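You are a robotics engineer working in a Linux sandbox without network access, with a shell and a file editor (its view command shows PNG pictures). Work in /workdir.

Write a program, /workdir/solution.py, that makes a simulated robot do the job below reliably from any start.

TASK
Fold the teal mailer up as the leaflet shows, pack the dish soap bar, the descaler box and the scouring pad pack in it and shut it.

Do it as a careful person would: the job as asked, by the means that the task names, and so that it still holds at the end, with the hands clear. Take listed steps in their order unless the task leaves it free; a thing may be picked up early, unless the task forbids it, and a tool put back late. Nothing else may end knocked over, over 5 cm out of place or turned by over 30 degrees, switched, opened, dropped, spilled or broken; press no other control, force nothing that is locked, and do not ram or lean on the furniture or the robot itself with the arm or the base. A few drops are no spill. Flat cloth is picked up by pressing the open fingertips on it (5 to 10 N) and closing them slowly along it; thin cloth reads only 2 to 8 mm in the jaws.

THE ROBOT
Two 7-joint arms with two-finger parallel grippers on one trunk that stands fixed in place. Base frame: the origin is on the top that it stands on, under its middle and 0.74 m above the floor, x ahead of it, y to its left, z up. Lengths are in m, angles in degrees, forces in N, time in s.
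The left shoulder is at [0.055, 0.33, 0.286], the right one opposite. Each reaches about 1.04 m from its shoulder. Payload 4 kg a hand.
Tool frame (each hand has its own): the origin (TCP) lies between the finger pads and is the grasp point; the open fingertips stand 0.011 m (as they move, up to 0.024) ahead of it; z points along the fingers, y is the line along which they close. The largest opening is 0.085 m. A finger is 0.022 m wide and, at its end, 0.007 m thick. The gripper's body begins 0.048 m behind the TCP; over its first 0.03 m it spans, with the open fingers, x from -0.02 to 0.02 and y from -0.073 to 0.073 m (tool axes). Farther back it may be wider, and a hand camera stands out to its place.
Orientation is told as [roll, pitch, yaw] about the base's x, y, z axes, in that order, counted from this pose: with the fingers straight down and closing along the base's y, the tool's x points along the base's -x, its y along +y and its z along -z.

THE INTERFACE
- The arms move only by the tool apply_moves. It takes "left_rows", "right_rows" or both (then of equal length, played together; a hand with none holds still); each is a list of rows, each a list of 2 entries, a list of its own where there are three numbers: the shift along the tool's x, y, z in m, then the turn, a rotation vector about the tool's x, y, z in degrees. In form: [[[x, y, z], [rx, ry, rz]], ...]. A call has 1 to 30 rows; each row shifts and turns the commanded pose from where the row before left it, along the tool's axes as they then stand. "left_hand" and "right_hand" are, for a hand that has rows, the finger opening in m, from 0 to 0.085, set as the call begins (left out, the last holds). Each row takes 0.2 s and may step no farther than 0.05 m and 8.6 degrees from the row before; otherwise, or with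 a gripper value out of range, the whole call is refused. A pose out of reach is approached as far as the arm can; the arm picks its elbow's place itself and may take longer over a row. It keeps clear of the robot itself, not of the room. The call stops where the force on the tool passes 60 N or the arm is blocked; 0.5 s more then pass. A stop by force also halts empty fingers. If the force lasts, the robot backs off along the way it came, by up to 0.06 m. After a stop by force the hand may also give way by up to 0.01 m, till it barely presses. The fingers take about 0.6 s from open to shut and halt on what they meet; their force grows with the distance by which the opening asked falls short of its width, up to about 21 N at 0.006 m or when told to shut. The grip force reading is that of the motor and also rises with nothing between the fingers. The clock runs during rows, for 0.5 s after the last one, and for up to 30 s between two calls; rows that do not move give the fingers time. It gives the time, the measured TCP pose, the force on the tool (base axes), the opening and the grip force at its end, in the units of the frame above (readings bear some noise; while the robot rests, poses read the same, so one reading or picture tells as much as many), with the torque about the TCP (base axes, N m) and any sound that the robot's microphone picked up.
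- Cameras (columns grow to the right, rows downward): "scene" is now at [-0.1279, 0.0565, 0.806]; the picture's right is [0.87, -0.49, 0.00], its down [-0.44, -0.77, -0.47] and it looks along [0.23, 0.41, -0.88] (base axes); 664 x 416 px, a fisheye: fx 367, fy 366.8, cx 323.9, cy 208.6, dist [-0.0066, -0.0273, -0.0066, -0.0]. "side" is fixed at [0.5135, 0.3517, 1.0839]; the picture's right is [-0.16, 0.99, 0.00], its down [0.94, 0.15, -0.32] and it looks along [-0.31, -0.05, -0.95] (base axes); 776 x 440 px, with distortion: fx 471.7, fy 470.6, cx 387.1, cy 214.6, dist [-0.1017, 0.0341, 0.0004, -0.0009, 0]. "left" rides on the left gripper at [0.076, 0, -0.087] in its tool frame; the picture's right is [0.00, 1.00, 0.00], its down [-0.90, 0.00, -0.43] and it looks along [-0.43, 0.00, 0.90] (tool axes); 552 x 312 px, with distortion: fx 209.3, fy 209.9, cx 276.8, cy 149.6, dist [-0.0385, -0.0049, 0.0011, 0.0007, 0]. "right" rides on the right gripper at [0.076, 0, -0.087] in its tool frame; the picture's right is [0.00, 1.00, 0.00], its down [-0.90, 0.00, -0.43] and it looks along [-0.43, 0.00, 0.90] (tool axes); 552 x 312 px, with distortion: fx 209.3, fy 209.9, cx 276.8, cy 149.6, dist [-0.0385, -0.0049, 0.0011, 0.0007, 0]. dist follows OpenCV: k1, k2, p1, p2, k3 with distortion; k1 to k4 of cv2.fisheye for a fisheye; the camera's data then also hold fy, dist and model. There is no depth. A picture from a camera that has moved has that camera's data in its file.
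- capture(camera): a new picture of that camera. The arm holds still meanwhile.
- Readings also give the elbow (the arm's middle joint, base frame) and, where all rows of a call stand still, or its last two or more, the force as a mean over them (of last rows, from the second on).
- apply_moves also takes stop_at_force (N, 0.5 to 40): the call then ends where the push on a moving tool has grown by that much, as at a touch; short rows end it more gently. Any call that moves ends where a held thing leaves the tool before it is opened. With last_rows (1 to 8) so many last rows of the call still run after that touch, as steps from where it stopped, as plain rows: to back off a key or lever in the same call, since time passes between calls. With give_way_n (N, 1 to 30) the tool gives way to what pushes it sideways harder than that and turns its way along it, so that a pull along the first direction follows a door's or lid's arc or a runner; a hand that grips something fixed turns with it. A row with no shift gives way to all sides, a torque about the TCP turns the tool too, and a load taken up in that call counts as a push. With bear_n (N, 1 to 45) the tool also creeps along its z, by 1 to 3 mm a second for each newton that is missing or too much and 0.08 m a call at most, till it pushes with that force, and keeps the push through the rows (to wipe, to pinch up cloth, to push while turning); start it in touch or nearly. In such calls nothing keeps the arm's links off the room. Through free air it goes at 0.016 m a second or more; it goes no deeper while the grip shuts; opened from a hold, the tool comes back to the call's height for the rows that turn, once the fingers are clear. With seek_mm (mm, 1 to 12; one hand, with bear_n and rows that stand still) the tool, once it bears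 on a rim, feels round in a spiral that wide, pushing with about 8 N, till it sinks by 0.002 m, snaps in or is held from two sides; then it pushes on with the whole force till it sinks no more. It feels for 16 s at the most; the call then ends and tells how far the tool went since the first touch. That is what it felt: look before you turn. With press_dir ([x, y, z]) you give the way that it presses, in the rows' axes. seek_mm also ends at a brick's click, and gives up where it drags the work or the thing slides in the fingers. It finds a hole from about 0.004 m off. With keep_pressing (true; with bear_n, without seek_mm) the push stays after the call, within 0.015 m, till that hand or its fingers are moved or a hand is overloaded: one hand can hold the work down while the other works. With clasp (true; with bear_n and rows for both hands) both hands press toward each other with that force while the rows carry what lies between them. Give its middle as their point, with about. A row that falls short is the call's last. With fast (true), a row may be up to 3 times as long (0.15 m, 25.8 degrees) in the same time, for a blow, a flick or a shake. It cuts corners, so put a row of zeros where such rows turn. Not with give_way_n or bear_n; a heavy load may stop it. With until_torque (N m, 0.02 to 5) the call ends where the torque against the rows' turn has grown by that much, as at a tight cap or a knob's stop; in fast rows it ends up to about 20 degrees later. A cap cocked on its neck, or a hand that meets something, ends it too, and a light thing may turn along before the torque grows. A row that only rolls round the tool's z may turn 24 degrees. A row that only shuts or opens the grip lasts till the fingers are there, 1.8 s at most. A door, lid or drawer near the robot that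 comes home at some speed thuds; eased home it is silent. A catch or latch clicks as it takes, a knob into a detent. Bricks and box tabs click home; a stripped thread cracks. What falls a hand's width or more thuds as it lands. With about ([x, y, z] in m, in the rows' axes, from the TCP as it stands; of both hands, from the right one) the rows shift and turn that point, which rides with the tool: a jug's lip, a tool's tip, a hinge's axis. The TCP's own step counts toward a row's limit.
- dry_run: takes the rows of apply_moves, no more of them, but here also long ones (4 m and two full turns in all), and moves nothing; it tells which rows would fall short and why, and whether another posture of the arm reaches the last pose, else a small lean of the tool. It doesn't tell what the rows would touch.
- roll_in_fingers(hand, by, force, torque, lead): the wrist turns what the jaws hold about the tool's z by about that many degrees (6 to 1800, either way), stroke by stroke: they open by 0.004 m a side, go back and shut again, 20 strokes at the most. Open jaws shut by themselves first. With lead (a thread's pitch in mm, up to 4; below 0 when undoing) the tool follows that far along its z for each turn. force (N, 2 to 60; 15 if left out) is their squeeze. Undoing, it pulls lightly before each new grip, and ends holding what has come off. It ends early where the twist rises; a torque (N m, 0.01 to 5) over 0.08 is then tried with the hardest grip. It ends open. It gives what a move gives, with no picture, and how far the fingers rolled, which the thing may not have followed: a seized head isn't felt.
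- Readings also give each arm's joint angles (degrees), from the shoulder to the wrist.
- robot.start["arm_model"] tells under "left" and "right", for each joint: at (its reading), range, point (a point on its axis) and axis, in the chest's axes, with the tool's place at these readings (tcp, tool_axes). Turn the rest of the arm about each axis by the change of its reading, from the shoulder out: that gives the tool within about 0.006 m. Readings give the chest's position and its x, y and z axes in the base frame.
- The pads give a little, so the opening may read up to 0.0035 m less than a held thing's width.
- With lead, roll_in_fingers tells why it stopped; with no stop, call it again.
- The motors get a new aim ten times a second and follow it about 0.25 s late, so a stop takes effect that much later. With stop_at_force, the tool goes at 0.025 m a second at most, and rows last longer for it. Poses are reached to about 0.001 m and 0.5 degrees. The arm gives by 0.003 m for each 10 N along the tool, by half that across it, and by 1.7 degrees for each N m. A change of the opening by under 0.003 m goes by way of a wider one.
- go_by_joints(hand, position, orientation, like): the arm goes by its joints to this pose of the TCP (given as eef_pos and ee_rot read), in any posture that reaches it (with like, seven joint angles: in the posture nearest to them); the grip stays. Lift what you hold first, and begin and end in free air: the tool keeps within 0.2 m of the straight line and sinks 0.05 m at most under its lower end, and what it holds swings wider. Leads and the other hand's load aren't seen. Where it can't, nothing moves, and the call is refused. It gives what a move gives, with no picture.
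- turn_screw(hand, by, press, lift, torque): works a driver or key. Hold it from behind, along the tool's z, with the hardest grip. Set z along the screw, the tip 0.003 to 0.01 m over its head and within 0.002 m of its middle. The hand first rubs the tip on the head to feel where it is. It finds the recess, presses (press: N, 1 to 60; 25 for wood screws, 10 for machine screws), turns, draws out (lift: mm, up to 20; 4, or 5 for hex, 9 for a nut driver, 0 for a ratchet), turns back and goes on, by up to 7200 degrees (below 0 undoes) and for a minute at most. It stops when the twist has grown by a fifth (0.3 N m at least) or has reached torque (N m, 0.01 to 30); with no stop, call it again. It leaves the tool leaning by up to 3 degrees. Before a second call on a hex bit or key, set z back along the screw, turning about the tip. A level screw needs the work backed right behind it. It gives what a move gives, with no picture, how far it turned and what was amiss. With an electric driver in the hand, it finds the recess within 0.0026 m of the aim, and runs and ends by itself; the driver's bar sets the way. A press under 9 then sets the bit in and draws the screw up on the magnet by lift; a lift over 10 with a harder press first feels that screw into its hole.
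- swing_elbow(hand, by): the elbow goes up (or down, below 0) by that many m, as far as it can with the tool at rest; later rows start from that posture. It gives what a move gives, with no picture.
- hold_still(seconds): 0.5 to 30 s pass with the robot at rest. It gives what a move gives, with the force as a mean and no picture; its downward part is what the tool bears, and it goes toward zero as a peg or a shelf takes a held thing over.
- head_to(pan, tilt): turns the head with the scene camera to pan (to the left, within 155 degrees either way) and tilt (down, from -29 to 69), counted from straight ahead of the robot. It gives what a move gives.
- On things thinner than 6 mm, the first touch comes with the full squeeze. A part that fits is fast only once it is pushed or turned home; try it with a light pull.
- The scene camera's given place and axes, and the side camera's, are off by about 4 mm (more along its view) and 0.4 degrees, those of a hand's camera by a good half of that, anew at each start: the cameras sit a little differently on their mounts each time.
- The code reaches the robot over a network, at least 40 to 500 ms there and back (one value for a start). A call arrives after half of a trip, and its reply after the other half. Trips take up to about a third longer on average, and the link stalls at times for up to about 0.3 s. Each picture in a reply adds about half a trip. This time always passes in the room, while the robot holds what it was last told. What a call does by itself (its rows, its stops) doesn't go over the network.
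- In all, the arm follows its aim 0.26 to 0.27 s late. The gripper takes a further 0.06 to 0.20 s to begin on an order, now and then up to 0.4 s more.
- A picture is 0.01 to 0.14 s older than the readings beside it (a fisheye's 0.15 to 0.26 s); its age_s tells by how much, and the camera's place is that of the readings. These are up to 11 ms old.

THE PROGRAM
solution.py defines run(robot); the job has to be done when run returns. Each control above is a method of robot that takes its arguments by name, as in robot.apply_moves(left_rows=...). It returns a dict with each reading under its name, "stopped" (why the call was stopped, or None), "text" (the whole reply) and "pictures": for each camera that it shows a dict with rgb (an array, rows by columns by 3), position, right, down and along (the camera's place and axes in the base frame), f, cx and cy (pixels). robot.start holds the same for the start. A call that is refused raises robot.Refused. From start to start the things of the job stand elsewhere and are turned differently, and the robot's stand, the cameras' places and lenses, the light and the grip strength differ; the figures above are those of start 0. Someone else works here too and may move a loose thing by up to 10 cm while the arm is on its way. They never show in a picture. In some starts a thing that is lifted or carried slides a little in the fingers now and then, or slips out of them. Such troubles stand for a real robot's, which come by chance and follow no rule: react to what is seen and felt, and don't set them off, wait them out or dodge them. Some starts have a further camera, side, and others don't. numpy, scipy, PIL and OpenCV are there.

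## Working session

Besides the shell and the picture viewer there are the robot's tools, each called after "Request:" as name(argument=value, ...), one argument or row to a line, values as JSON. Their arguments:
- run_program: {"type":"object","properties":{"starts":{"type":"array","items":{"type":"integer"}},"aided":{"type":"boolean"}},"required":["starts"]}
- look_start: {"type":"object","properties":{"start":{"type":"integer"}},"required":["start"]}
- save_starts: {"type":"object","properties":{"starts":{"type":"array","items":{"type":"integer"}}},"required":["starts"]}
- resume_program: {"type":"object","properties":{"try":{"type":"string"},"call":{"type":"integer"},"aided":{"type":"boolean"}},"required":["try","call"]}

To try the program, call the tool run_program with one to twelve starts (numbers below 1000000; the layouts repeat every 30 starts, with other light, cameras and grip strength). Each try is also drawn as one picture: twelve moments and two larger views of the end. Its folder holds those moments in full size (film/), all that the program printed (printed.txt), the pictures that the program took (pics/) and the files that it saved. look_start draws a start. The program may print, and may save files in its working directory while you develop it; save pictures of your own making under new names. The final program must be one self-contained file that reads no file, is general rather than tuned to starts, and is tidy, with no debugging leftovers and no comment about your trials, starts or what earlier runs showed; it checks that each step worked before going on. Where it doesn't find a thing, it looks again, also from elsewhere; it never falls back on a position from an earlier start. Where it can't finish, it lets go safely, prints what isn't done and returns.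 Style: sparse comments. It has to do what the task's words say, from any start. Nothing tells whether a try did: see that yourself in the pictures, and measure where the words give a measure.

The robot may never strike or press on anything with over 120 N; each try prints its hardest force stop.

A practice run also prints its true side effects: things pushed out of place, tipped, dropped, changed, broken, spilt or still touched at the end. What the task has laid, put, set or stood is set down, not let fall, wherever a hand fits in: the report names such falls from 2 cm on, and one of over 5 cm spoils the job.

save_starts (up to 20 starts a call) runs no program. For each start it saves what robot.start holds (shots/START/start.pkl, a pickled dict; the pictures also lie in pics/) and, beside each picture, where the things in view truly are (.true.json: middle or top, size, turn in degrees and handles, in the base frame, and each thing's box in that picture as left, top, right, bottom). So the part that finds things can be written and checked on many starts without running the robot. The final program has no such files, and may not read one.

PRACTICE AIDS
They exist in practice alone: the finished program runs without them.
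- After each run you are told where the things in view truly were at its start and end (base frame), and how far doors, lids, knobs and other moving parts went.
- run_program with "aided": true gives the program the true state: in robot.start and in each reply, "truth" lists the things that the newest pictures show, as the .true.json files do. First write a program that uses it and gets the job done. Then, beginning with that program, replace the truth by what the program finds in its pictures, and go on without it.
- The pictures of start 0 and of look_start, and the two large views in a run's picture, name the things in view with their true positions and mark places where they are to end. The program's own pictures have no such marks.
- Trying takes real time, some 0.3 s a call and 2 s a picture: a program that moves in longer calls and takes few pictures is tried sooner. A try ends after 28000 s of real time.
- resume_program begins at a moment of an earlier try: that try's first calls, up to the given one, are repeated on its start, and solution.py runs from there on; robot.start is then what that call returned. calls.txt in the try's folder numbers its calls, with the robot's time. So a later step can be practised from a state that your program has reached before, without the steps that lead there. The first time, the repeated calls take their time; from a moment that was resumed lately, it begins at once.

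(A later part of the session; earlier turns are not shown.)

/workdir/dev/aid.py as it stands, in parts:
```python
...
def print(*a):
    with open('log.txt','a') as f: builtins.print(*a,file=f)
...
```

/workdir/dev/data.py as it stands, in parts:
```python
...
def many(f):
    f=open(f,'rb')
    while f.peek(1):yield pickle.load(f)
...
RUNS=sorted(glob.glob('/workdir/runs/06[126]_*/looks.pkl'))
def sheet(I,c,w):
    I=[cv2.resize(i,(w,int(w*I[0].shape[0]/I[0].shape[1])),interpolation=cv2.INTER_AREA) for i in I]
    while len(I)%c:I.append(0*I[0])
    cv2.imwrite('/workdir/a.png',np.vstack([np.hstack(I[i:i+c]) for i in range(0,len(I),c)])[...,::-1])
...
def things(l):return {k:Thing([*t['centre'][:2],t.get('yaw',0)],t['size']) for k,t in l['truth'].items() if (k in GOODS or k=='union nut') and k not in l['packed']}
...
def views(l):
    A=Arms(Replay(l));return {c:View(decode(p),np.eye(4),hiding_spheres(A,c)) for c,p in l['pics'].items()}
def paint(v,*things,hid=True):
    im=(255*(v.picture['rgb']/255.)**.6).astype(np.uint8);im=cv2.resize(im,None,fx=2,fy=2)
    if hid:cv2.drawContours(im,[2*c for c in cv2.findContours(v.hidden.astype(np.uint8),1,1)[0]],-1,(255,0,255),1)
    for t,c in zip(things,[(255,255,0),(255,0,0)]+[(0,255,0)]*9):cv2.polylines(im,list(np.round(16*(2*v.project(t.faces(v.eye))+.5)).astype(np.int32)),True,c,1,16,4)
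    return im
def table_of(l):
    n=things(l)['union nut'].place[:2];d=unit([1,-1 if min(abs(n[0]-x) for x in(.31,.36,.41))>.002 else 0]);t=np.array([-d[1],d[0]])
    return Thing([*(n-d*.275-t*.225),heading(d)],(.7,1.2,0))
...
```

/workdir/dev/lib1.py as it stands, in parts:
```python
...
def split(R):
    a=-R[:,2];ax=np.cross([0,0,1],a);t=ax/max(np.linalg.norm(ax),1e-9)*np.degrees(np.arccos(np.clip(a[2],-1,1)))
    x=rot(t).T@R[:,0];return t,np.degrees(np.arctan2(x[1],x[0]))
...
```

```bash
cd /workdir && cat src/c_steps.py
```

```text
# ---------------------------------------------------------------- the steps, as poses in the mailer's frame

def panel(name, folds):
    return Mailer(ORIGIN, folds).frames()[name]


def pushing(out, aside, tilt, turn, w, z, lean, high=0):
    """Shut fingers that lean towards the heading out and push the other way with their narrow side, so high above the tip."""
    way, across = vec(cos(out), sin(out)), np.abs(vec(sin(out), cos(out)))
    return hand_at((*(w * way + aside * across), z), lean * way + tilt * across, out + turn, (-0.011 * cos(turn), 0, TIP - high / 1000))


def wall_path(sv, lean, *style):
    """Pushes the front or back wall far past square, and lets it come back. The front one is first scooped up."""
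    def arc(fold):
        return 52.5 + 57 * cos(fold) + 1.5 * sin(fold), 1.5 + 57 * sin(fold) - 1.5 * cos(fold), np.interp(fold, [50, 100, 140], leans)

    leans = (max(20, lean), lean, lean) if sv < 0 else (55, 35, lean)
    rise = [arc(a) for a in range(50, 95, 10)]
    if sv < 0:
        rise = [(145, 30, 35, 16), (145, -8, 35, 16), (123, -9, 35, 16)]
        rise += [(52.5 + 70.5 * cos(a), 72 * sin(a), max(35 - a / 3, lean), 16) for a in range(0, 95, 10)]
    return [np.array([pushing(90 * sv, *style, *stop) for stop in stops])
            for stops in (rise + [arc(a) for a in range(100, 141, 8)], map(arc, (125, 110, 90, 70, 55)))]


def swung(u, camera, fold, r):
    return hand_at((u, 52.5 + r * cos(fold), 1.5 + r * sin(fold)), (0, np.interp(fold, [60, 90, 150], [30, 0, -24])), camera)


def back_path(u, camera):
    """Scoops the overhanging tuck up, lifts it and swings it over the front."""
    under = hand_at([(u, v, z) for v, z in ((305, 8), (305, -20), (286, -20), (278, 0), (268, 45), (262, 60))],
                    (0, 35), camera, (0, -0.03 * cos(camera), 0.019))
    return (under, np.array([swung(u, camera, a, 199) for a in range(25, 91, 13)]),
            np.array([swung(u, camera, a, 205) for a in np.linspace(90, 138, 7)]))


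def ear_path(s, sv, ear, wall, give, camera):
    """Pushes an ear in, far past square so that it springs back to square, and withdraws."""
    def pose(fold, r=37, z=28, out=0):
        tilt, aside = np.interp(fold, [0, 40, 90, 150], [wall, 89, 89, give]), sv * np.interp(fold, [0, 60, 90, 140], [12, 0, 0, -8])
        normal = vec(s * sin(fold), sv * cos(fold), 0)
        point = vec(s * (90 + out + r * cos(fold)), sv * (52.5 + z * cos(tilt) / sin(tilt) - r * sin(fold)), z)
        return poke(point + 1.5 * normal, normal, (58 * s * cos(aside), 58 * sin(aside)), camera)

    return (np.array([pose(ear - 22, 42, out=45), pose(ear - 22, 42)] + [pose(a) for a in np.linspace(ear - 5, 160, 15)]),
            np.array([pose(110), pose(75), pose(75, out=70)]))


def side_path(s, turn):
    """Reaches under a side's raised end, stands the outer wall up, rolls the inner one in and withdraws."""
    def pull(w, z, lean):
        return hand_at((s * w, -10, z), (s * lean, -14), 90 - 90 * s + turn, (0.011 * cos(turn), 0, TIP))

    rise = [(w, z, 35, 16) for w, z in ((265, 45), (265, 28), (238, 28), (236, 38), (229, 56), (220, 73), (206, 91), (190, 105))]
    stand = [(w, z, 30) for w, z in ((160, 100), (135, 86), (112, 91), (93.4, 93.5))]
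    stand = [pushing(90 - 90 * s, -15, 0, turn, *stop) for stop in rise + stand]
    roll = [pull(*p) for p in ((104, 110, 15), (80, 114, 8), (62, 100, 0), (48, 80, 0), (54, 58, 0), (65, 38, -4),
                               (76, 30, -7), (79, 28, -8))]
    return tuple(map(np.array, (stand, roll, [roll[5], roll[4], pull(52, 80, 0), pull(60, 115, 0)])))


def upright_paths(s):
    """Ways to push the back wall upright from behind."""
    return np.array([[poke((s * 48, v, 55), vec(0, 1, 0), (0, 40), camera) for v in (115, 52.5)] for camera in (90, 0, 180)])


def ear_holds(s):
    """Pinches of an open back ear, which keep the back wall upright while a fingertip bears on the flat side."""
    return np.array([hand_at((118 * s, 52.5, 4.5 + 11 * sin(lean)), (lean * s, 0), 90 - 90 * s) for lean in (40, 45)])


def lock_path(s):
    """Straddles the half rolled side with open fingers and goes down over it."""
    return np.array([hand_at((s * w, -4, z), (s * lean, lean / 4 - 12), 270, (0, -s * 0.025, 0.021))
                     for w, z, lean in ((175, 56, 38), (140, 56, 38), (97, 56, 30), (97, 50, 10), (115, 36, 0), (115, 14, 0))])


def tuck_grip(lid, tuck, u, slant, camera, back=86):
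    place = frame((u / 1000, 0.247, 0), rot([0, 0, -slant]))
    return panel("tuck", {"back": back, "lid": lid, "tuck": tuck}) @ place @ hand_at(ORIGIN, (0, 90), camera)


def open_path(lid, tuck, *grip):
    """Takes the upright lid over backwards by its tuck, which creases that, and lets both come to rest."""
    return (np.array([tuck_grip(*folds, *grip) for folds in np.linspace((lid, tuck), (-105, 132), 20)]),
            np.array([tuck_grip(*folds, *grip) for folds in np.linspace((-105, 132), (-58, 72), 7)]))


def wing_path(s, lid, camera):
    def pose(fold, r=46):
        normal = vec(s * sin(fold), 0, -cos(fold))
        return poke(vec(s * (82 + r * cos(fold)), 185, r * sin(fold)) + 1.5 * normal, normal, (s * 50, 20), camera)

    sheet = panel("lid", {"back": 86, "lid": lid})
    return (sheet @ np.array([pose(-20, 90), pose(-40, 62)] + [pose(a) for a in np.linspace(-20, 175, 16)]),
            sheet @ np.array([pose(130), pose(100), pose(75, 50), pose(65, 90)]))


def shut_path(lid, tuck, camera, width=0.06):
    """Open fingers ride on the lid's front corner and lead the tuck in; then the rear one presses the lid home."""
    def on(name, v, lid, tuck=0):
        return 1000 * apply(panel(name, {"back": 87, "lid": lid, "tuck": tuck}), [[0.03, v / 1000, -0.0015]])[0]

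    def finger(rear):
        return (0, (1 if rear else -1) * -cos(camera) * (width / 2 + 0.001), 0.019)

    def astride(lid, tuck):
        front = on("tuck", 269, lid, tuck)
        rear = on("lid", 227 + 42 * cos(tuck) - np.sqrt((1000 * width) ** 2 - (42 * sin(tuck)) ** 2), lid)
        return hand_at(front, (0, min(40, -heading((rear - front)[1:]))), camera, finger(False))

    half = max(35, lid + 3)
    bending = [(lid + (half - lid) * t, tuck + (112 - tuck) * sin(90 * t)) for t in np.linspace(0, 1, 7)]
    lead = [astride(*folds) for folds in [(lid - 15, tuck), *bending, *np.linspace((half, 112), (63, 110), 4)[1:]]]
    press = [hand_at(on("lid", v, lid), (0, lean), camera, finger(True))
             for v, lid, lean in ((168, 68, -8), (176, 68, 10), (176, 69, 33), (176, 80, 22), (176, 90, 11), (176, 96, 9))]
    return np.array([frame([0, 0.02 * (lid < 0), 0.03]) @ lead[0], *lead]), np.array(press)


GRASPS = np.array([hand_at((-0.4 * lean, 0, 3 + 11 * abs(sin(lean))), (lean, 0), 0, (0, 0, 0.022))
                   for lean in (0, 7, -7, 14, -14, 24, -24, 35, -35, 45, -45)])
HOVER = frame([0, 0, -0.08])


def side_folds(s, *angles):
    return {(name, s): angle for name, angle in zip(("side", "top", "inner"), angles)}


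class Job(Bench):
    def push_wall(self, hand, push, withdraw, sv):
        self.reach(hand, push)
        self.trace(hand, push, 0.01)
        self.arms.wait(hand, 20, bear_n=14, press_dir=(vec(0, -sv * sin(35), -cos(35)) @ push[-1, :3, :3]).tolist())
        self.note("over", "scene")
        self.trace(hand, withdraw)

    def raise_front(self):
        paths = [wall_path(-1, lean, 35 * s, tilt * s, turn) for lean, tilt in ((0, 0), (0, 20), (28, 0), (28, 15))
                 for s in (1, -1) for turn in (0, 180)]
        shapes = [{"front": a} for a in range(10, 150, 15)]
        hand, (pick,), hold = self.set_up([[np.vstack(path) for path in paths]], pressing([(-65, 38, 3), (65, 38, 3)], shapes),
                                          shapes, lambda places: True, flat=True)
        self.hold_down(other(hand), hold)
        self.push_wall(hand, *paths[pick], -1)

    def raise_back(self):
        arms, folds = self.arms, self.mailer.folds
        grips = [(u, camera) for u in (0, -45, 45) for camera in (0, 180)]
        pushes = [wall_path(1, 0, u, tilt, 0) for u, tilt in ((0, 0), (-45, 0), (45, 0), (-45, -20), (45, 20))]
        shapes = [{"front": 86, "back": a, "lid": 10} for a in range(2, 150, 8)]
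        holds = pressing([(-158, 0, 3), (158, 0, 3)], shapes)
        hand, picks, hold = self.set_up(
            [[np.vstack(back_path(*grip)) for grip in grips], [np.vstack(path) for path in pushes]], holds, shapes,
            lambda places: self.beyond(apply(lying(places), [(-0.055, 0.262, 0), (0.055, 0.262, 0)])).min(-1) > 0)
        (u, camera), (under, lift, over) = grips[picks[0]], back_path(*grips[picks[0]])
        self.hold_down(other(hand), hold)
        if folds["back"] < 58:
            if folds["back"] + folds["lid"] < 20:
                self.reach(hand, np.vstack([under, lift, over]), 0.06)
                if not self.trace(hand, under[1:3], 0.004, stop_at_force=6):
                    raise Trouble("no way under the tuck")
                self.trace(hand, under[3:], 0.01)
                self.grip_card(hand)
            else:
                lift = lift[-1:]
                self.pinch(hand, np.vstack([[tuck_grip(folds["lid"], folds["tuck"], u, 0, camera, folds["back"])], over]))
            self.trace(hand, [*lift, *over], 0.03, 5)
            arms.wait(hand, 8)
            self.note("pulled", "scene")
            self.trace(hand, over[::-1], 0.02)
            arms.wait(hand, 3, 0.04)
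            arms.back_off(hand, 0.062)
            self.mailer = self.mailer.bent({"back": 72, "lid": 5, "tuck": -7})
        self.push_wall(hand, *pushes[picks[1]], 1)

    def set_up_held(self, *stages, shapes=({},)):
        hand, picks, _ = self.set_up([[np.vstack(path) for path in stage] for stage in stages], HANDLES, shapes)
        return hand, [stage[i] for stage, i in zip(stages, picks)]

    def fold_ears(self, s):
        back, front = (min(self.mailer.folds[name, s], -10) for name in ("back ear", "front ear"))
        hand, paths = self.set_up_held([ear_path(s, 1, back, self.mailer.folds["back"], 82, camera) for camera in (270, 90)],
                                       [ear_path(s, -1, front, 90, 90, 270)])
        for name, (push, withdraw) in zip(("back ear", "front ear"), paths):
            if self.mailer.folds[name, s] < 60:
                self.reach(hand, push)
                self.trace(hand, push, 0.015, 8)
                self.arms.wait(hand, 8)
                self.trace(hand, withdraw, 0.02)
                self.mailer = self.mailer.bent({(name, s): 90})

    def roll_side(self, s):
        hand, ((stand, roll, withdraw),) = self.set_up_held([side_path(s, turn) for turn in (0, 180)], shapes=[{("side", s): 10}])
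        self.reach(hand, np.vstack([stand, roll]))
        level = np.linalg.inv(self.mailer.frame) @ self.arms.aim[self.holder]
        self.trace(hand, stand[:2], 0.01)
        edge = frame([-s * 0.0934, 0, 0])
        self.trace(self.holder, [edge @ frame(ORIGIN, rot([0, -7 * s, 0])) @ np.linalg.inv(edge) @ level] * 2, angle=2)
        self.note("tilted", hand)
        self.trace(hand, stand[2:3], 0.01)
        self.trace(self.holder, [level], angle=2)
        self.trace(hand, stand[3:8], 0.01)
        self.note("lifted", "scene")
        self.trace(hand, stand[8:], 0.01)
        self.arms.wait(hand, 5)
        self.note("stood", "scene")
        self.trace(hand, roll, 0.01, 4)
        self.arms.wait(hand, 8)
        self.note("rolled", hand)
        self.trace(hand, withdraw)

    def hold_by_ear(self, hand, hold):
        self.let_go()
        self.pinch(hand, [hold], (0, 0.009, 0))
        self.holder, self.hold = hand, hold
        self.mailer = self.mailer.bent({"back": 90})
        for grip in (0.008, 0):
            self.arms.wait(hand, 7, grip, bear_n=14, keep_pressing=True, press_dir=(-hold[2, :3]).tolist())

    def lock_side(self, s):
        """The tabs latch only with the back wall upright, and until one side is locked it takes a hand to keep it so."""
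        arms, lock, uprights = self.arms, lock_path(s), upright_paths(s)
        if self.mailer.folds["back ear", -s] < 45 and len(self.failed) % 3 < 2:
            hand, _, hold = self.set_up([[lock]], ear_holds(-s))
            self.hold_by_ear(other(hand), hold)
        else:
            hand, (pick, _), _ = self.set_up([uprights, [lock]], HANDLES)
            self.reach(hand, uprights[pick])
            self.trace(hand, uprights[pick], 0.006)
            arms.wait(hand)
            self.trace(hand, uprights[pick, :1])
            self.mailer = self.mailer.bent({"back": 86})
        self.reach(hand, lock, 0.05)
        self.trace(hand, lock[1:-1], 0.01, 4)
        arms.wait(hand, 4, 0.018)
        clicks = arms.clicks
        self.trace(hand, lock[-1:], 0.005)
        for push, grip in ((6, None), (6, 0.008), (18, None), (32, None), (43, None)):
            arms.wait(hand, 10, grip, bear_n=push)
            self.note("g%.1f z%.1f" % (arms.opening(hand) * 1000, arms.pose(hand)[2, 3] * 1000 - 24), *["scene"][:grip is not None])
            if arms.clicks > clicks or push > 6 and arms.opening(hand) > 0.0105:
                break
        arms.wait(hand, 3, 0.025)
        arms.ease(hand)
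        arms.back_off(hand, 0.08)

    def awkwardness(self, s):
        """What it would cost to begin with this side."""
        rolling = self.plan([[np.vstack(side_path(s, turn)) for turn in (0, 180)]], HANDLES, [{("side", s): 10}])
        return min(rolling.cost, 500) + min(self.plan([[lock_path(s)]], ear_holds(-s)).cost, 500)

    def open_lid(self):
        arms, folds = self.arms, self.mailer.folds
        paths = [open_path(folds["lid"], folds["tuck"], u, slant, camera)
                 for u, slant in ((-45, -20), (0, 0), (45, 20)) for camera in (0, 180)]
        hand, ((over, back),) = self.set_up_held(paths, shapes=[{"lid": -100, "tuck": 100}])
        self.pinch(hand, np.vstack([over, back]))
        self.trace(hand, over)
        arms.wait(hand, 10)
        self.trace(hand, back)
        arms.wait(hand, 3, 0.05)
        arms.back_off(hand, 0.062)

    def ways_to_take(self, hand, name, lean=90):
        """The poses in which a hand can take a thing, and the grasp that each is."""
        holds = np.repeat(GRASPS[-GRASPS[:, 2, 2] > cos(lean)], 2, 0)
        poses = lying(self.things[name].place + vec(0, 0, np.resize([0, 180], len(holds)))) @ holds
        fits = self.room_to_grasp(hand, poses, name) > 0
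        return poses[fits], holds[fits]

    def room_to_grasp(self, hand, poses, name):
        points = self.obstacles(name)
        centres, room = arm_shape(hand, np.stack([poses @ HOVER, poses], -3))
        tips = clearance_to_points(apply(poses, [(0, 0.033, 0.01), (0, -0.033, 0.01)]), points)
        return np.min([room.min(-1), clearance_to_points(centres, points, 4).min(-1), tips], 0)

    def find_again(self, hand, name, tolerance):
        """Tells how a thing, seen from near by, is displaced from where it was thought to be."""
        expected = self.things[name].place
        moved = self.see_thing(hand, name).place - expected
        moved[2] = wrap(2 * moved[2]) / 2
        if norm(moved * [1, 1, 0.001]) > tolerance:
            raise Trouble(f"the {name} is not where it was")
        return lying(expected + moved) @ np.linalg.inv(lying(expected))

    def take(self, hand, name, path):
        """Picks a thing up and carries it along a path."""
        arms = self.arms
        self.come(hand, np.array([path[0] @ HOVER, *path]))
        arms.approach(hand, path[0] @ HOVER, 0.066)
        pose = self.find_again(hand, name, 0.02) @ path[0]
        arms.follow(hand, [pose @ frame([0, 0, -0.03])], 0.02)
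        arms.follow(hand, [pose], 0.005, stop_at_force=5)
        if arms.aim[hand][2, 3] > pose[2, 3] + 0.005:
            raise Trouble(f"the fingers met something above the {name}")
        arms.wait(hand, 4, 0)
        if abs(arms.opening(hand) - GOODS[name][1]) > 0.008:
            raise Trouble(f"the fingers did not get hold of the {name}")
        arms.shift(hand, 0.012 * UP)
        arms.follow(hand, path[1:-1], 0.03, 8)

    def set_down(self, hand, name, pose):
        arms = self.arms
        arms.follow(hand, [frame(-0.004 * UP) @ pose], 0.002, stop_at_force=3)
        if not arms.holds(hand):
            raise Trouble(f"the {name} slipped out of the fingers")
        arms.wait(hand, 3, arms.opening(hand) + 0.013)
        arms.back_off(hand, 0.1)

    def rake(self, name):
        """Slides a thing that no hand can grasp to where one can."""
        thing, points, ways = self.things[name], self.obstacles(name), []
        taken = cKDTree(np.vstack([self.mailer.cloud(above=-1), self.clutter(name)]))
        for side, length in np.ndindex(4, 5):
            out = vec(cos(90 * side), sin(90 * side), 0)
            way = lying(thing.place)[:3, :3] @ out * -(0.06 + 0.04 * length)
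            swept = np.vstack([thing.cloud() + way * t for t in (0.25, 0.5, 0.75, 1)])
            free = min(taken.query(swept)[0].min() - 0.012, norm(swept[:, None] - POSTS).min() - 0.055, self.on_table(thing.cloud() + way).min())
            grasps = lying(thing.place + way + [0 * UP, 180 * UP])[:, None] @ GRASPS
            awkward = np.min([cramped(self.room_to_grasp(hand, grasps, name)) + 300 * GRASPS[:, 2, 2] for hand in HANDS])
            starts = lying(thing.place) @ pointing([out * (500 * thing.size + 7) + 3 * UP], (15, 27, 38, 48), 20)[1 - side % 2::2]
            starts[:, 2, 3] += np.abs(starts[:, 2, :2]) @ [0.011, 0.005]
            starts[:, :3, 3] += np.outer(0.022 * np.minimum(starts[:, :3, 2] @ unit(way), 0), unit(way))
            paths = frame([-0.01 * unit(way), way]) @ starts[:, None]
            for hand in HANDS:
                centres, room = arm_shape(hand, paths)
                cost = cramped(np.minimum(np.minimum(room, clearance_to_points(centres, points)).min(-1), free)) + 20 * starts[:, 2, 2]
                ways.append((cost.min() + awkward + 3 * length, hand, paths[cost.argmin()]))
        cost, hand, path = min(ways, key=lambda way: way[0])
        if cost == np.inf:
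            raise NoRoom(f"no way to take the {name}")
        self.let_go()
        self.come(hand, path)
        self.find_again(hand, name, 0.006)
        self.arms.approach(hand, frame(0.025 * UP) @ path[0])
        self.arms.follow(hand, path, 0.005, stop_at_force=6)

    def move_aside(self, name):
        """Lays a thing where it is out of the mailer's way and easy to take."""
        self.let_go()
        thing = self.things[name]
        spots = vec(*np.meshgrid(np.arange(0, 0.7, 0.03), np.arange(-0.2, 0.7, 0.03), range(0, 360, 30))).reshape(-1, 3)
        taken = np.vstack([self.mailer.cloud(above=-1), self.clutter(name)])
        spots = spots[(self.on_table(spots) > 0.07) & (cKDTree(taken[:, :2]).query(spots[:, :2])[0] > 0.08)]
        spots = spots[np.max([self.room_to_grasp(hand, lying(spots + turn * UP) @ GRASPS[0], name) for hand in HANDS for turn in (0, 180)], 0) > 0.02]
        shunned = self.things.get(self.wanted, self.mailer).place
        merit = -norm(spots[:, :2] - (0.3, 0)) if name == self.wanted else np.minimum(norm((spots - shunned)[:, :2]), 0.35 if self.wanted else 0.6)
        spots = spots[np.argsort(0.2 * norm((spots - thing.place)[:, :2]) - merit)]
        for hand in HANDS:
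            for start, hold in zip(*self.ways_to_take(hand, name)):
                fits = spots[self.room_to_grasp(hand, lying(spots) @ hold, name) > 0.015][:60:5]
                i, path = self.haul_path(hand, [start] * len(fits), lying(fits) @ hold, name)
                if path is not None:
                    self.take(hand, name, path)
                    self.set_down(hand, name, path[-1])
                    self.things[name] = Thing(fits[i], thing.size)
                    return self.cleared.add(name)
        self.rake(name)

    def pack(self, name):
        arms, thing, self.wanted = self.arms, self.things[name], name
        spot = frame([0, 0, 0.003 + sum(good.size[2] for good in self.packed.values())], rot([0, 0, -90]))
        ways = {hand: self.ways_to_take(hand, name, 25) for hand in HANDS}
        for hand in sorted(HANDS, key=lambda h: ways[h][0][:, 2, 2].min(initial=0)):
            starts, holds = ways[hand]
            if len(holds):
                self.set_up([[frame([0.1 * UP, 0 * UP]) @ end for end in spot @ holds]], hands=[hand])
                i, path = self.haul_path(hand, starts, self.mailer.frame @ spot @ holds, name)
                if path is not None:
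                    break
        else:
            return self.move_aside(name)
        self.let_go()
        self.take(hand, name, path)
        self.see()
        end = spot @ frame([-self.see_held(hand, name, holds[i]), 0, 0]) @ holds[i]
        for v in (0, -0.003, 0.003, -0.006, 0.006):
            self.trace(hand, [frame([0, v, 0.085 - spot[2, 3]]) @ end] * 2)
            self.trace(hand, [frame([0, v, 0.004]) @ end], 0.004, stop_at_force=3)
            if arms.aim[hand][2, 3] < end[2, 3] + 0.015:
                break
        else:
            arms.follow(hand, path[-2:0:-1], 0.03, 8)
            raise Trouble(f"the {name} does not go into the mailer")
        arms.shift(hand, self.mailer.axes @ [0, 0.005, 0.001], 0.002)
        self.set_down(hand, name, self.mailer.frame @ frame([0, v + 0.005, 0]) @ end)
        self.packed[name] = self.things.pop(name)

    def fold_wing(self, s):
        lid, tuck = self.mailer.folds["lid"], self.mailer.folds["tuck"]
        paths = [wing_path(s, lid, camera) for camera in (0, 180)]
        holds = np.array([tuck_grip(lid, tuck, -s * 35, -s * slant, camera) for slant in (0, 15, 28) for camera in (0, 180)])
        hand, (pick,), hold = self.set_up([[np.vstack(path) for path in paths]], holds)
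        push, withdraw = paths[pick]
        self.let_go()
        self.pinch(other(hand), [hold])
        self.holder, self.hold = other(hand), hold
        self.reach(hand, push)
        self.trace(hand, push, 0.012, 8)
        self.arms.wait(hand, 10)
        self.trace(hand, withdraw, 0.02)

    def shut(self):
        arms, lid, tuck = self.arms, self.mailer.folds["lid"], self.mailer.folds["tuck"]
        paths = [shut_path(lid, tuck, camera) for camera in (0, 180)]
        if lid > 55 and tuck > 85:
            paths = [(press[2] @ frame([[0, 0, -0.02], ORIGIN]), press[2:]) for _, press in paths]
        stay = (lambda places: self.mailer.distance(places) < 0.001) if lid > 0 else None
        hand, (pick,), _ = self.set_up([[np.vstack(path) for path in paths]], suits=stay)
        lead, press = paths[pick]
        self.let_go()
        self.reach(hand, np.vstack([lead, press]), 0.06)
        self.trace(hand, lead, 0.008, 3)
        arms.wait(hand, 8)
        self.note("led", hand)
        self.trace(hand, press[:-3], 0.004, 4)
        self.note("turned", hand)
        self.trace(hand, press[-3:], 0.003, stop_at_force=10)
        arms.wait(hand, 15, bear_n=14)
        self.note("pressed %.4f" % (arms.pose(hand)[2, 3] - TIP), hand)
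        arms.ease(hand)
        arms.shift(hand, 0.05 * UP, 0.006)

    def make_room(self):
        """Takes what lies nearest away from the good that is to be packed, or else from the mailer."""
        wanted = self.things.get(self.wanted)
        if wanted and norm((wanted.place - self.mailer.place)[:2]) < 0.45:
            return self.set_up([[HANDLES[1:2]]], suits=lambda places: norm((places - wanted.place)[..., :2]) > 0.48)
        names = self.things.keys() & GOODS.keys() - self.cleared - {self.wanted}
        if not names:
            raise Trouble("there is no room for it")
        cloud = cKDTree(wanted.cloud() if wanted else self.mailer.cloud(above=-1))
        self.move_aside(min(names, key=lambda name: cloud.query(self.things[name].cloud())[0].min()))

    def manages(self, act, *args):
        try:
            act(*args)
        except Trouble as trouble:
            print(f"{self.doing}: {trouble}")
            return False
        return True

    def attempt(self, act, wanted):
        try:
            act()
            self.mailer = self.mailer.bent(wanted)
        except NoRoom:
            self.make_room()

    def free_hands(self):
        self.manages(self.release, self.worker)
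        self.manages(self.let_go)

    def do(self, what, act, done, *outcomes):
        """Acts and looks, till the step is done. The outcomes are the folds that may result, the wanted one first."""
        self.doing, self.failed, self.arms.barred, self.arms.clicks = what, [], [], 0
        for _ in range(7):
            if not self.manages(self.attempt, act, outcomes[0] if outcomes else {}):
                self.free_hands()
            self.manages(self.stand_back, self.worker)
            self.survey(outcomes)
            if done(self.mailer.folds):
                return
            self.failed.append(self.mailer)
        raise Trouble("it failed again and again")

    def latched(self, s):
        """A side is locked if it clicked, or else if it has stayed square after two presses."""
        square = sum(mailer.folds["side", s] > 78 for mailer in [*self.failed[-1:], self.mailer])
        return square + self.arms.clicks >= 2

    def work(self):
        self.do("raising the front wall", self.raise_front, lambda folds: folds["front"] > 72,
                {"front": 84}, {"front": 45}, {"front": 0})
        self.do("raising the back wall", self.raise_back, lambda folds: folds["back"] > 68,
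                *({"back": back, "lid": back / 20, "tuck": -back / 10} for back in (80, 45, 0)))
        for s in sorted((1, -1), key=self.awkwardness):
            ears = ("back ear", s), ("front ear", s)
            flat, rolled, locked = side_folds(s, 0, 0, 0), side_folds(s, 50, 35, 70), side_folds(s, 90, 80, 100)
            self.do("folding the ears in", lambda: self.fold_ears(s), lambda folds: min(map(folds.get, ears)) > 60,
                    *(dict(zip(ears, angles)) for angles in ((90, 90), (90, 0), (0, 90), (0, 0))))
            self.do("rolling a side", lambda: self.roll_side(s), lambda folds: folds["side", s] > 30,
                    rolled, side_folds(s, 0, 0, 45), flat)
            self.do("locking a side", lambda: self.lock_side(s), lambda folds: self.latched(s), locked, rolled)
        self.do("creasing the tuck", self.open_lid, lambda folds: folds["lid"] < -35 and folds["tuck"] > 50,
                {"lid": -55, "tuck": 71}, {"lid": -20, "tuck": 30}, {"lid": 4, "tuck": -8})
        for s in (1, -1):
            self.do("folding a wing in", lambda: self.fold_wing(s), lambda folds: folds["wing", s] > 75,
                    {("wing", s): 92}, {("wing", s): 45}, {("wing", s): 0})
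        for name in GOODS:
            self.do(f"packing the {name}", lambda: self.pack(name), lambda folds: name in self.packed)
        self.do("shutting the lid", self.shut, lambda folds: folds["lid"] > 85 and folds["tuck"] > 75,
                *({"lid": lid, "tuck": tuck} for lid, tuck in ((92, 87), (62, 106), (46, 62), (22, 74), (-55, 71))))
```

```bash
cd /workdir && cat dev/aid.py dev/e30.py dev/e32.py dev/mk dev/fake.py dev/fk dev/ff dev/lg
```

```text
import builtins, time, pickle
np.set_printoptions(suppress=True,legacy='1.25')
def print(*a):
    with open('log.txt','a') as f: builtins.print(*a,file=f)
NAMES={'front wall':'front','back wall':'back','lid':'lid','tuck flap':'tuck'}
for s_,w_ in((1,'right'),(-1,'left')):
    for a_,b_ in(('front ear',)*2,('back ear',)*2,('lid wing','wing'),('outer wall','side'),('wall top','top'),('inner wall','inner')): NAMES[w_+' '+a_]=(b_,s_)
short=lambda n:n[:2] if isinstance(n,str) else ''.join(w[0] for w in n[0].split())+'+-'[n[1]<0]
class Spy:
    def __init__(s,r):
        s._r=r;s.start=r.start;s.Refused=r.Refused;s.T={};s.fresh=set();s.note(r.start);s.n=0;pickle.dump({a:b for a,b in r.start.items() if a!='pictures'},open('start.pkl','wb'))
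    def note(s,o):
        t=o.get('truth') or [];t=t['things'] if isinstance(t,dict) else t
        s.fresh={x['name'] for x in t};s.T.update({x['name']:x for x in t})
    def __getattr__(s,k):
        def f(**kw):
            try:o=getattr(s._r,k)(**kw)
            except s.Refused as e:
                print('   REFUSED',k,str(e)[:100],np.round(kw.get('like',[])));raise
            s.note(o);s.n+=1
            if k!='capture':pickle.dump({a:b for a,b in o.items() if a not in('pictures','truth')},open('readings.pkl','ab'))
            for l in o['text'].split('\n'):
                if k!='capture' and not l.startswith(('left_','right_','time_s','chest','head','stops so far','hardest press','left joints','right joints')) and 'as at a touch' not in l and not('stop_at_force' in kw and l.startswith('stopped')):print('   >>',l[:150])
            return o
        return f
    def mailer(s):
        m=s.T['teal mailer'];return Mailer([*m['centre'][:2],m['yaw']],{n:s.T['teal mailer '+k]['now'] for k,n in NAMES.items() if 'teal mailer '+k in s.T})
def show(A,tag,*cams):
    r=A.robot;fresh=set(r.fresh)
    for c in cams: r.capture(camera=c);fresh|=r.fresh
    if 'teal mailer' not in r.T: return print(tag,A.reading['time_s'])
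    pickle.dump(r.T,open('truth.pkl','ab'));m=r.mailer();t=r.T['teal mailer'];f=lambda h:','.join(f'{x:.1f}' for x in m.axes.T@A.force(h))
    now={short(n):round(m.folds[n]) for k,n in NAMES.items() if 'teal mailer '+k in r.T}
    ch=' '.join(f'{k}={v}' for k,v in now.items() if abs(v-show.old.get(k,0))>1)
    show.old.update({k:v for k,v in now.items() if abs(v-show.old.get(k,0))>1})
    print(tag,f"#{r.n} t{A.reading['time_s']:.0f} L{f('left')} R{f('right')} M{m.place[0]*1e3:.0f},{m.place[1]*1e3:.0f},{m.place[2]:.0f}"+(f" tilt{t['tilt']}" if t['tilt'] else ''),ch)
    return m
show.old={}
def joints(A,h): print(h,np.round(A.joints(h)),np.round(posture(h,A.pose(h)[None])[0]))
def room(h,path): print('room',h,np.round(arm_shape(h,np.array(path))[1],3))
def guard(f):
    def run(robot):
        try:f(Aided(Spy(robot)))
        except Exception as e:
            import traceback;print('DONE') if isinstance(e,SystemError) else print(repr(e),[(x.name,x.lineno) for x in traceback.extract_tb(e.__traceback__)][1:])
    return run
GOODS_NAMES=('dish soap bar','descaler box','scouring pad pack','union nut')
def record(s,tag,cams,**more):
    A=s.arms;P={}
    for c in cams:
        o=s.robot.capture(camera=c)
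        if 'pictures' in o:p=dict(o['pictures'][c]);p['rgb']=cv2.imencode('.png',p['rgb'])[1];P[c]=p
    pickle.dump(dict(tag=tag,doing=s.doing,pics=P,reading={a:b for a,b in A.reading.items() if a not in('pictures','truth')},place=s.mailer and s.mailer.place,folds=s.mailer and s.mailer.folds,truth=s.robot.T,packed=list(s.packed),holder=s.holder,**more),open('looks.pkl','ab'))
class Aided(Job):
    doing='start';skip=until=None
    def note(s,tag,*cams):
        fake(s.arms,s.mailer);return show(s.arms,tag,*cams)
    def see(s,outcomes=()):
        fake(s.arms,s.mailer);cams=['scene']
        for h in HANDS:
            p=apply(np.linalg.inv(s.arms.pose(h)),s.mailer.cloud(above=-1))-[.076,0,-.087]
            if np.mean((np.abs(p[:,1])<1.2*p[:,2])&(p[:,0]<.18*p[:,2])&(p[:,0]>-p[:,2]))>.3:cams.append(h)
        record(s,'see',cams,outcomes=outcomes)
        m=show(s.arms,'  see');s.mailer=s.mailer.moved(m.place).bent({k:m.folds[k] for o in outcomes for k in o})
    def see_thing(s,hand,name):
        record(s,'thing',[hand],name=name)
        if not s.fake:s.know()
        return s.things[name]
    def see_held(s,hand,name,hold):
        record(s,'held',[hand],name=name,hold=hold)
        if s.fake:return 0
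        d=apply(hold@np.linalg.inv(s.arms.pose(hand)),[s.robot.T[name]['centre']])[0];print('held',np.round(d*1e3));return d[0]
    def survey(s,outcomes):
        s.see(outcomes)
        if not s.fake:s.know()
    def know(s):
        for k in GOODS_NAMES:
            if k in s.robot.T and k not in s.packed:t=s.robot.T[k];s.things[k]=Thing([*t['centre'][:2],t.get('yaw',0)],t['size'])
    def begin(s):
        A=s.arms;s.fake=type(s.robot._r).__name__=='Fake'
        s.robot.head_to(pan=0,tilt=69);record(s,'first',['scene'])
        for h in sorted(HANDS,key=lambda h:abs(A.pose(h)[1,3])):
            A.travel(h,[hand_at((420,280 if h=='left' else -300,330),(0,0),0)],np.zeros((0,3)))
        s.again()
    def again(s):
        s.fake=type(s.robot._r).__name__=='Fake'
        record(s,'home',['scene',*HANDS]);s.mailer=s.robot.mailer();s.know();s.worker='right'
        for h in HANDS:
            if .0015<s.arms.opening(h)<.006:
                P=np.linalg.inv(s.mailer.frame)@s.arms.pose(h);s.holder=h;s.worker=other(h);s.arms.asked[h]=0;s.hold=min(HANDLES,key=lambda H:np.abs(H-P).sum())
        n=s.things['union nut'].place[:2];diag=min(abs(n[0]-x) for x in(.31,.36,.41))>.002;d=unit([1,-1 if diag else 0]);t=np.array([-d[1],d[0]])
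        s.table=np.array([[*d,-n@d-0.075],[*t,-n@t-0.375],[*-t,n@t-0.825],[*-d,n@d-0.41]])
        W=[[*(n+d*a+t*(.385-np.interp(z,[.1,.25],[0,.035]))),z] for a in np.arange(-.6,.5,.03) for z in np.arange(0,.8,.03)]+[[*(n+d*a-t*.83),0] for a in np.arange(-.6,.15,.02)]
        W+=[[*(n-d*(.415+.3*z)+t*a),z] for a in np.arange(-.83,.38,.02) for z in np.arange(0,.4,.04)]
        s.walls=np.array(W)
    def do(s,what,*a):
        if s.skip and not what.startswith(s.skip):return
        s.skip=None
        if s.until and what.startswith(s.until):raise SystemError('DONE')
        print('==',what);Job.do(s,what,*a)
    def awkwardness(s,k):
        c=0 if s.skip else Job.awkwardness(s,k);print(round(c));return c
    def drag(s,place):
        p=s.mailer.place;Job.drag(s,place)
        if s.fake:s.mailer=s.mailer.moved(p+(place-p)*min(.95,.075/norm(place-p)))
        print('drag',np.round(place,3),np.round(s.mailer.place,3))
    def move_aside(s,name):
        Job.move_aside(s,name);print('aside',name[:2],*np.round(s.things[name].place*[100,100,1]).astype(int))
    def rake(s,name):
        Job.rake(s,name);t=s.things[name]
        if s.fake:
            tip=apply(s.arms.aim[s.worker],[[0,0,TIP]])[0];w=(tip-t.place)*[1,1,0];L=lying(t.place)[:3,:3];w=w+unit(w)*(np.abs(unit(w)@L)@t.size/2+.007);s.things[name]=Thing(t.place+w,t.size)
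        print('rake',s.worker[0])
    def set_up(s,*a,**k):
        t=time.time();r=Job.set_up(s,*a,**k);h,way,hold=r;T=s.mailer.frame
        print('set_up',h[0],*np.round(s.mailer.place*[1e3,1e3,1]).astype(int),way,min(round(s.arm_along(h,T@p[i])[1].min(),3) for p,i in zip(a[0],way)),None if hold is None else (np.round(hold[:3,3]*1e3),np.round(-hold[:2,2],2),round(heading(hold[:,0]))),round(time.time()-t,1),'s');return r
    def carry(s,h,hold,places):
        print('carry',h,len(places),np.round(places[-1],3));Job.carry(s,h,hold,places)
def fake(A,m):
    if type(A.robot._r).__name__=='Fake':
        A.robot._r.r['truth']=[dict(name='teal mailer',centre=[*m.place[:2],0],yaw=m.place[2],tilt=0)]+[dict(name='teal mailer '+k,now=m.folds[n]) for k,n in NAMES.items()]
def seed(A,folds):
    for k,n in NAMES.items():
        if n in folds: A.robot.T.setdefault('teal mailer '+k,dict(name='teal mailer '+k,now=folds[n]))
@guard
def run(J):
    J.begin()
    if min(cKDTree(J.mailer.cloud(above=-1)).query(J.things[n].cloud())[0].min() for n in GOODS)<0.006: J.make_room()
    J.work();print('DONE',J.arms.reading['time_s'])
@guard
def run(J):
    for n,c,y in (('union nut',(.375,.007),47),('dish soap bar',(.304,.32),-23),('descaler box',(.45,.25),0),('scouring pad pack',(.207,.23),-132)):
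        J.robot.T.setdefault(n,dict(centre=[*c,.01],yaw=y,size=GOODS.get(n,[.028,.028,.025])))
    seed(J.arms,{'front':90,'lid':-54,'tuck':71,'back':83,**side_folds(1,90,80,100),**side_folds(-1,90,80,100),**{(a+' ear',s):90 for a in('front','back') for s in(1,-1)}})
    J.again();J.skip='folding a wing';J.work();print('DONE')
#!/bin/bash
cd /workdir; cat src/*.py dev/aid.py dev/$1.py > solution.py
# kinematic stand-in: python3 dev/fake.py RUN [end]   (state at that run's beginning, or end)
import traceback,sys,os,glob,pickle,time
g={};exec(compile(open('/workdir/solution.py').read(),'solution.py','exec'),g);globals().update({k:v for k,v in g.items() if k not in('print','run')})
def many(f):
    o=[];f=open(f,'rb')
    while f.peek(1):o.append(pickle.load(f))
    return o
def ik(h,T,q):
    for _ in range(4):
        P=forward(h,q+np.vstack([np.zeros(7),np.eye(7)*.01]))[0]
        E=np.array([np.r_[(T-p)[:3,3],0.3*Rotation.from_matrix(T[:3,:3]@p[:3,:3].T).as_rotvec()] for p in P]);J=(E[0]-E[1:]).T/.01
        q=np.clip(q+J.T@np.linalg.solve(J@J.T+1e-8*np.eye(6),E[0]),[-175,-126,-175,2,-175,-117,-175],[175,126,175,145,175,117,175])
    return q
class Fake:
    class Refused(Exception):pass
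    def __init__(s,r,truth):
        s.r=dict(r,stopped=None,text='time_s',truth=[dict(v,name=k) for k,v in truth.items()]);s.start=dict(s.r)
    def put(s,h,T,q):
        q=ik(h,T,np.array(q,float)*SENSE[h]);F=forward(h,q)[0]
        s.r.update({h+'_eef_pos':F[:3,3],h+'_ee_rot':Rotation.from_matrix(F[:3,:3]@DOWNWARD).as_euler('xyz',degrees=True),h+'_joint angles':q*SENSE[h],h+'_elbow':forward(h,q)[1]})
    def apply_moves(s,**k):
        st=[f.name for f in traceback.extract_stack()];touch='feel' in st
        for h in HANDS:
            T=frame(s.r[h+'_eef_pos'],Rotation.from_euler('xyz',s.r[h+'_ee_rot'],degrees=True).as_matrix()@DOWNWARD)
            for a,b in k.get(h+'_rows',[])[:8 if touch else 99]:
                if norm(a)>.05 or norm(b)>8.6:raise s.Refused('row too long')
                T=T@frame(a,rot(b));s.put(h,T,s.r[h+'_joint angles'])
            if h+'_hand' in k:s.r[h+'_gripper_width']=max(k[h+'_hand'],.003 if 'grip_card' in st else .046 if 'take' in st and 'come' not in st else 0)
            if h+'_rows' in k:s.r[h+'_wrist_force']=[0,0,k.get('bear_n',0)]
        return dict(s.r,stopped='as much as was asked' if touch else None,text='time_s click' if k.get('bear_n')==18 else 'time_s')
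    def go_by_joints(s,hand,position,orientation,like):
        s.put(hand,frame(position,Rotation.from_euler('xyz',orientation,degrees=True).as_matrix()@DOWNWARD),like);return dict(s.r)
    def __getattr__(s,k): return lambda **kw:dict(s.r)
if __name__=='__main__':
    D='/tmp/fk%d'%os.getpid();os.makedirs(D);os.chdir(D);t=time.time()
    if sys.argv[1]=='s':
        sys.path.insert(0,'/workdir/dev');import cam
        for N in eval(sys.argv[2]):
            n=N%30;os.system('rm -f *');T=cam.truth((n+30)%60) if n%30<10 else {};T.update(cam.truth(n));T.setdefault('union nut',dict(centre=[.31,.42 if n==0 else .32,.01],size=[.028,.028,.025]));r=cam.start(n);r['n']=N;r.pop('pictures')
            g['run'](Fake(r,T));print(N,end=' ',flush=True);os.system("grep -v ' #[0-9]* t' log.txt | cut -c1-200"+(' | '+sys.argv[3] if len(sys.argv)>3 else ''))
    else:
        d=glob.glob('/workdir/runs/%03d_*'%int(sys.argv[1]))[0];end=len(sys.argv)>2;os.system('rm -f *')
        g['run'](Fake(many(d+'/readings.pkl')[-1] if end else many(d+'/start.pkl')[0],many(d+'/truth.pkl')[-end]))
        os.system("grep -v ' #[0-9]* t' log.txt | cut -c1-200")
    print(round(time.time()-t,1),'s')
#!/bin/bash
# dev/fk "a,b" "c,d" [filter]
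cd /workdir; F=${3:-"python3 /workdir/dev/fsum.py"}
python3 dev/fake.py s "($1,)" "$F" > /tmp/f1.txt 2>&1 &
python3 dev/fake.py s "($2,)" "$F" > /tmp/f2.txt 2>&1; wait; cat /tmp/f1.txt /tmp/f2.txt
sed -E 's/ [LR][0-9]+//g;s/packing the [a-z ]*: //g;s/ c\b//g;s/ <[0-9]+>//g' /tmp/f1.txt /tmp/f2.txt | grep "${1:-Trouble\|Error\|no free}" | cut -c1-330; cat /tmp/f1.txt /tmp/f2.txt | grep -c DONE
#!/bin/bash
# dev/lg START [from,to] : compact log of the newest run of that start
d=$(ls -d /workdir/runs/*_start$1 | sort -V | tail -1)
sed -E 's/ L[-0-9.,]+ R[-0-9.,]+ M/ M/;s/array//g;s/ +/ /g' <(grep -v '^  see' $d/log.txt >/dev/null; awk '/^  see/{sub(/ L[-0-9.,]+ R[-0-9.,]+/,""); if(NF<=4)next} /^set_up/{k=$2 $3 $4; sub(/ [0-9.]+ s$/,""); gsub(/, 0\.[0-9]+\)/,")"); if(k==o)next;o=k} {sub(/ L/," l");print}' $d/log.txt) | cut -c1-170 | sed -n "${2:-1,60}p"
```

View /workdir/start0/pics/000_scene.png

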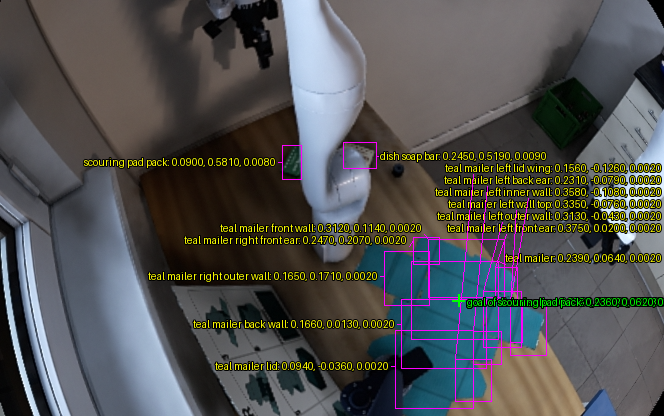

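```bash
cd /workdir && cat > /tmp/v.py <<'E'
import sys,time;sys.path.insert(0,'/workdir/dev')
from data import *
I=[]
for f in RUNS[1::8]:
    l=[l for _,l in zip(range(2),many(f))][1];V=views(l);print(f,l['tag'])
    for v in V.values(): I.append(cv2.resize(paint(v,table_of(l),things(l)['union nut']),(664,416),interpolation=cv2.INTER_AREA))
sheet(I,3,664)
print([f.split('/')[3] for f in RUNS])
E
python3 /tmp/v.py
```

```text
/workdir/runs/061_start33/looks.pkl home
/workdir/runs/062_start63/looks.pkl home
/workdir/runs/062_start82/looks.pkl home
/workdir/runs/066_start46/looks.pkl home
['061_start30', '061_start33', '061_start34', '061_start39', '061_start49', '061_start51', '061_start55', '061_start59', '062_start61', '062_start63', '062_start65', '062_start68', '062_start71', '062_start73', '062_start76', '062_start79', '062_start81', '062_start82', '062_start86', '062_start89', '066_start31', '066_start33', '066_start35', '066_start38', '066_start43', '066_start46', '066_start49', '066_start51', '066_start52', '066_start56', '066_start59', '066_start60']
```

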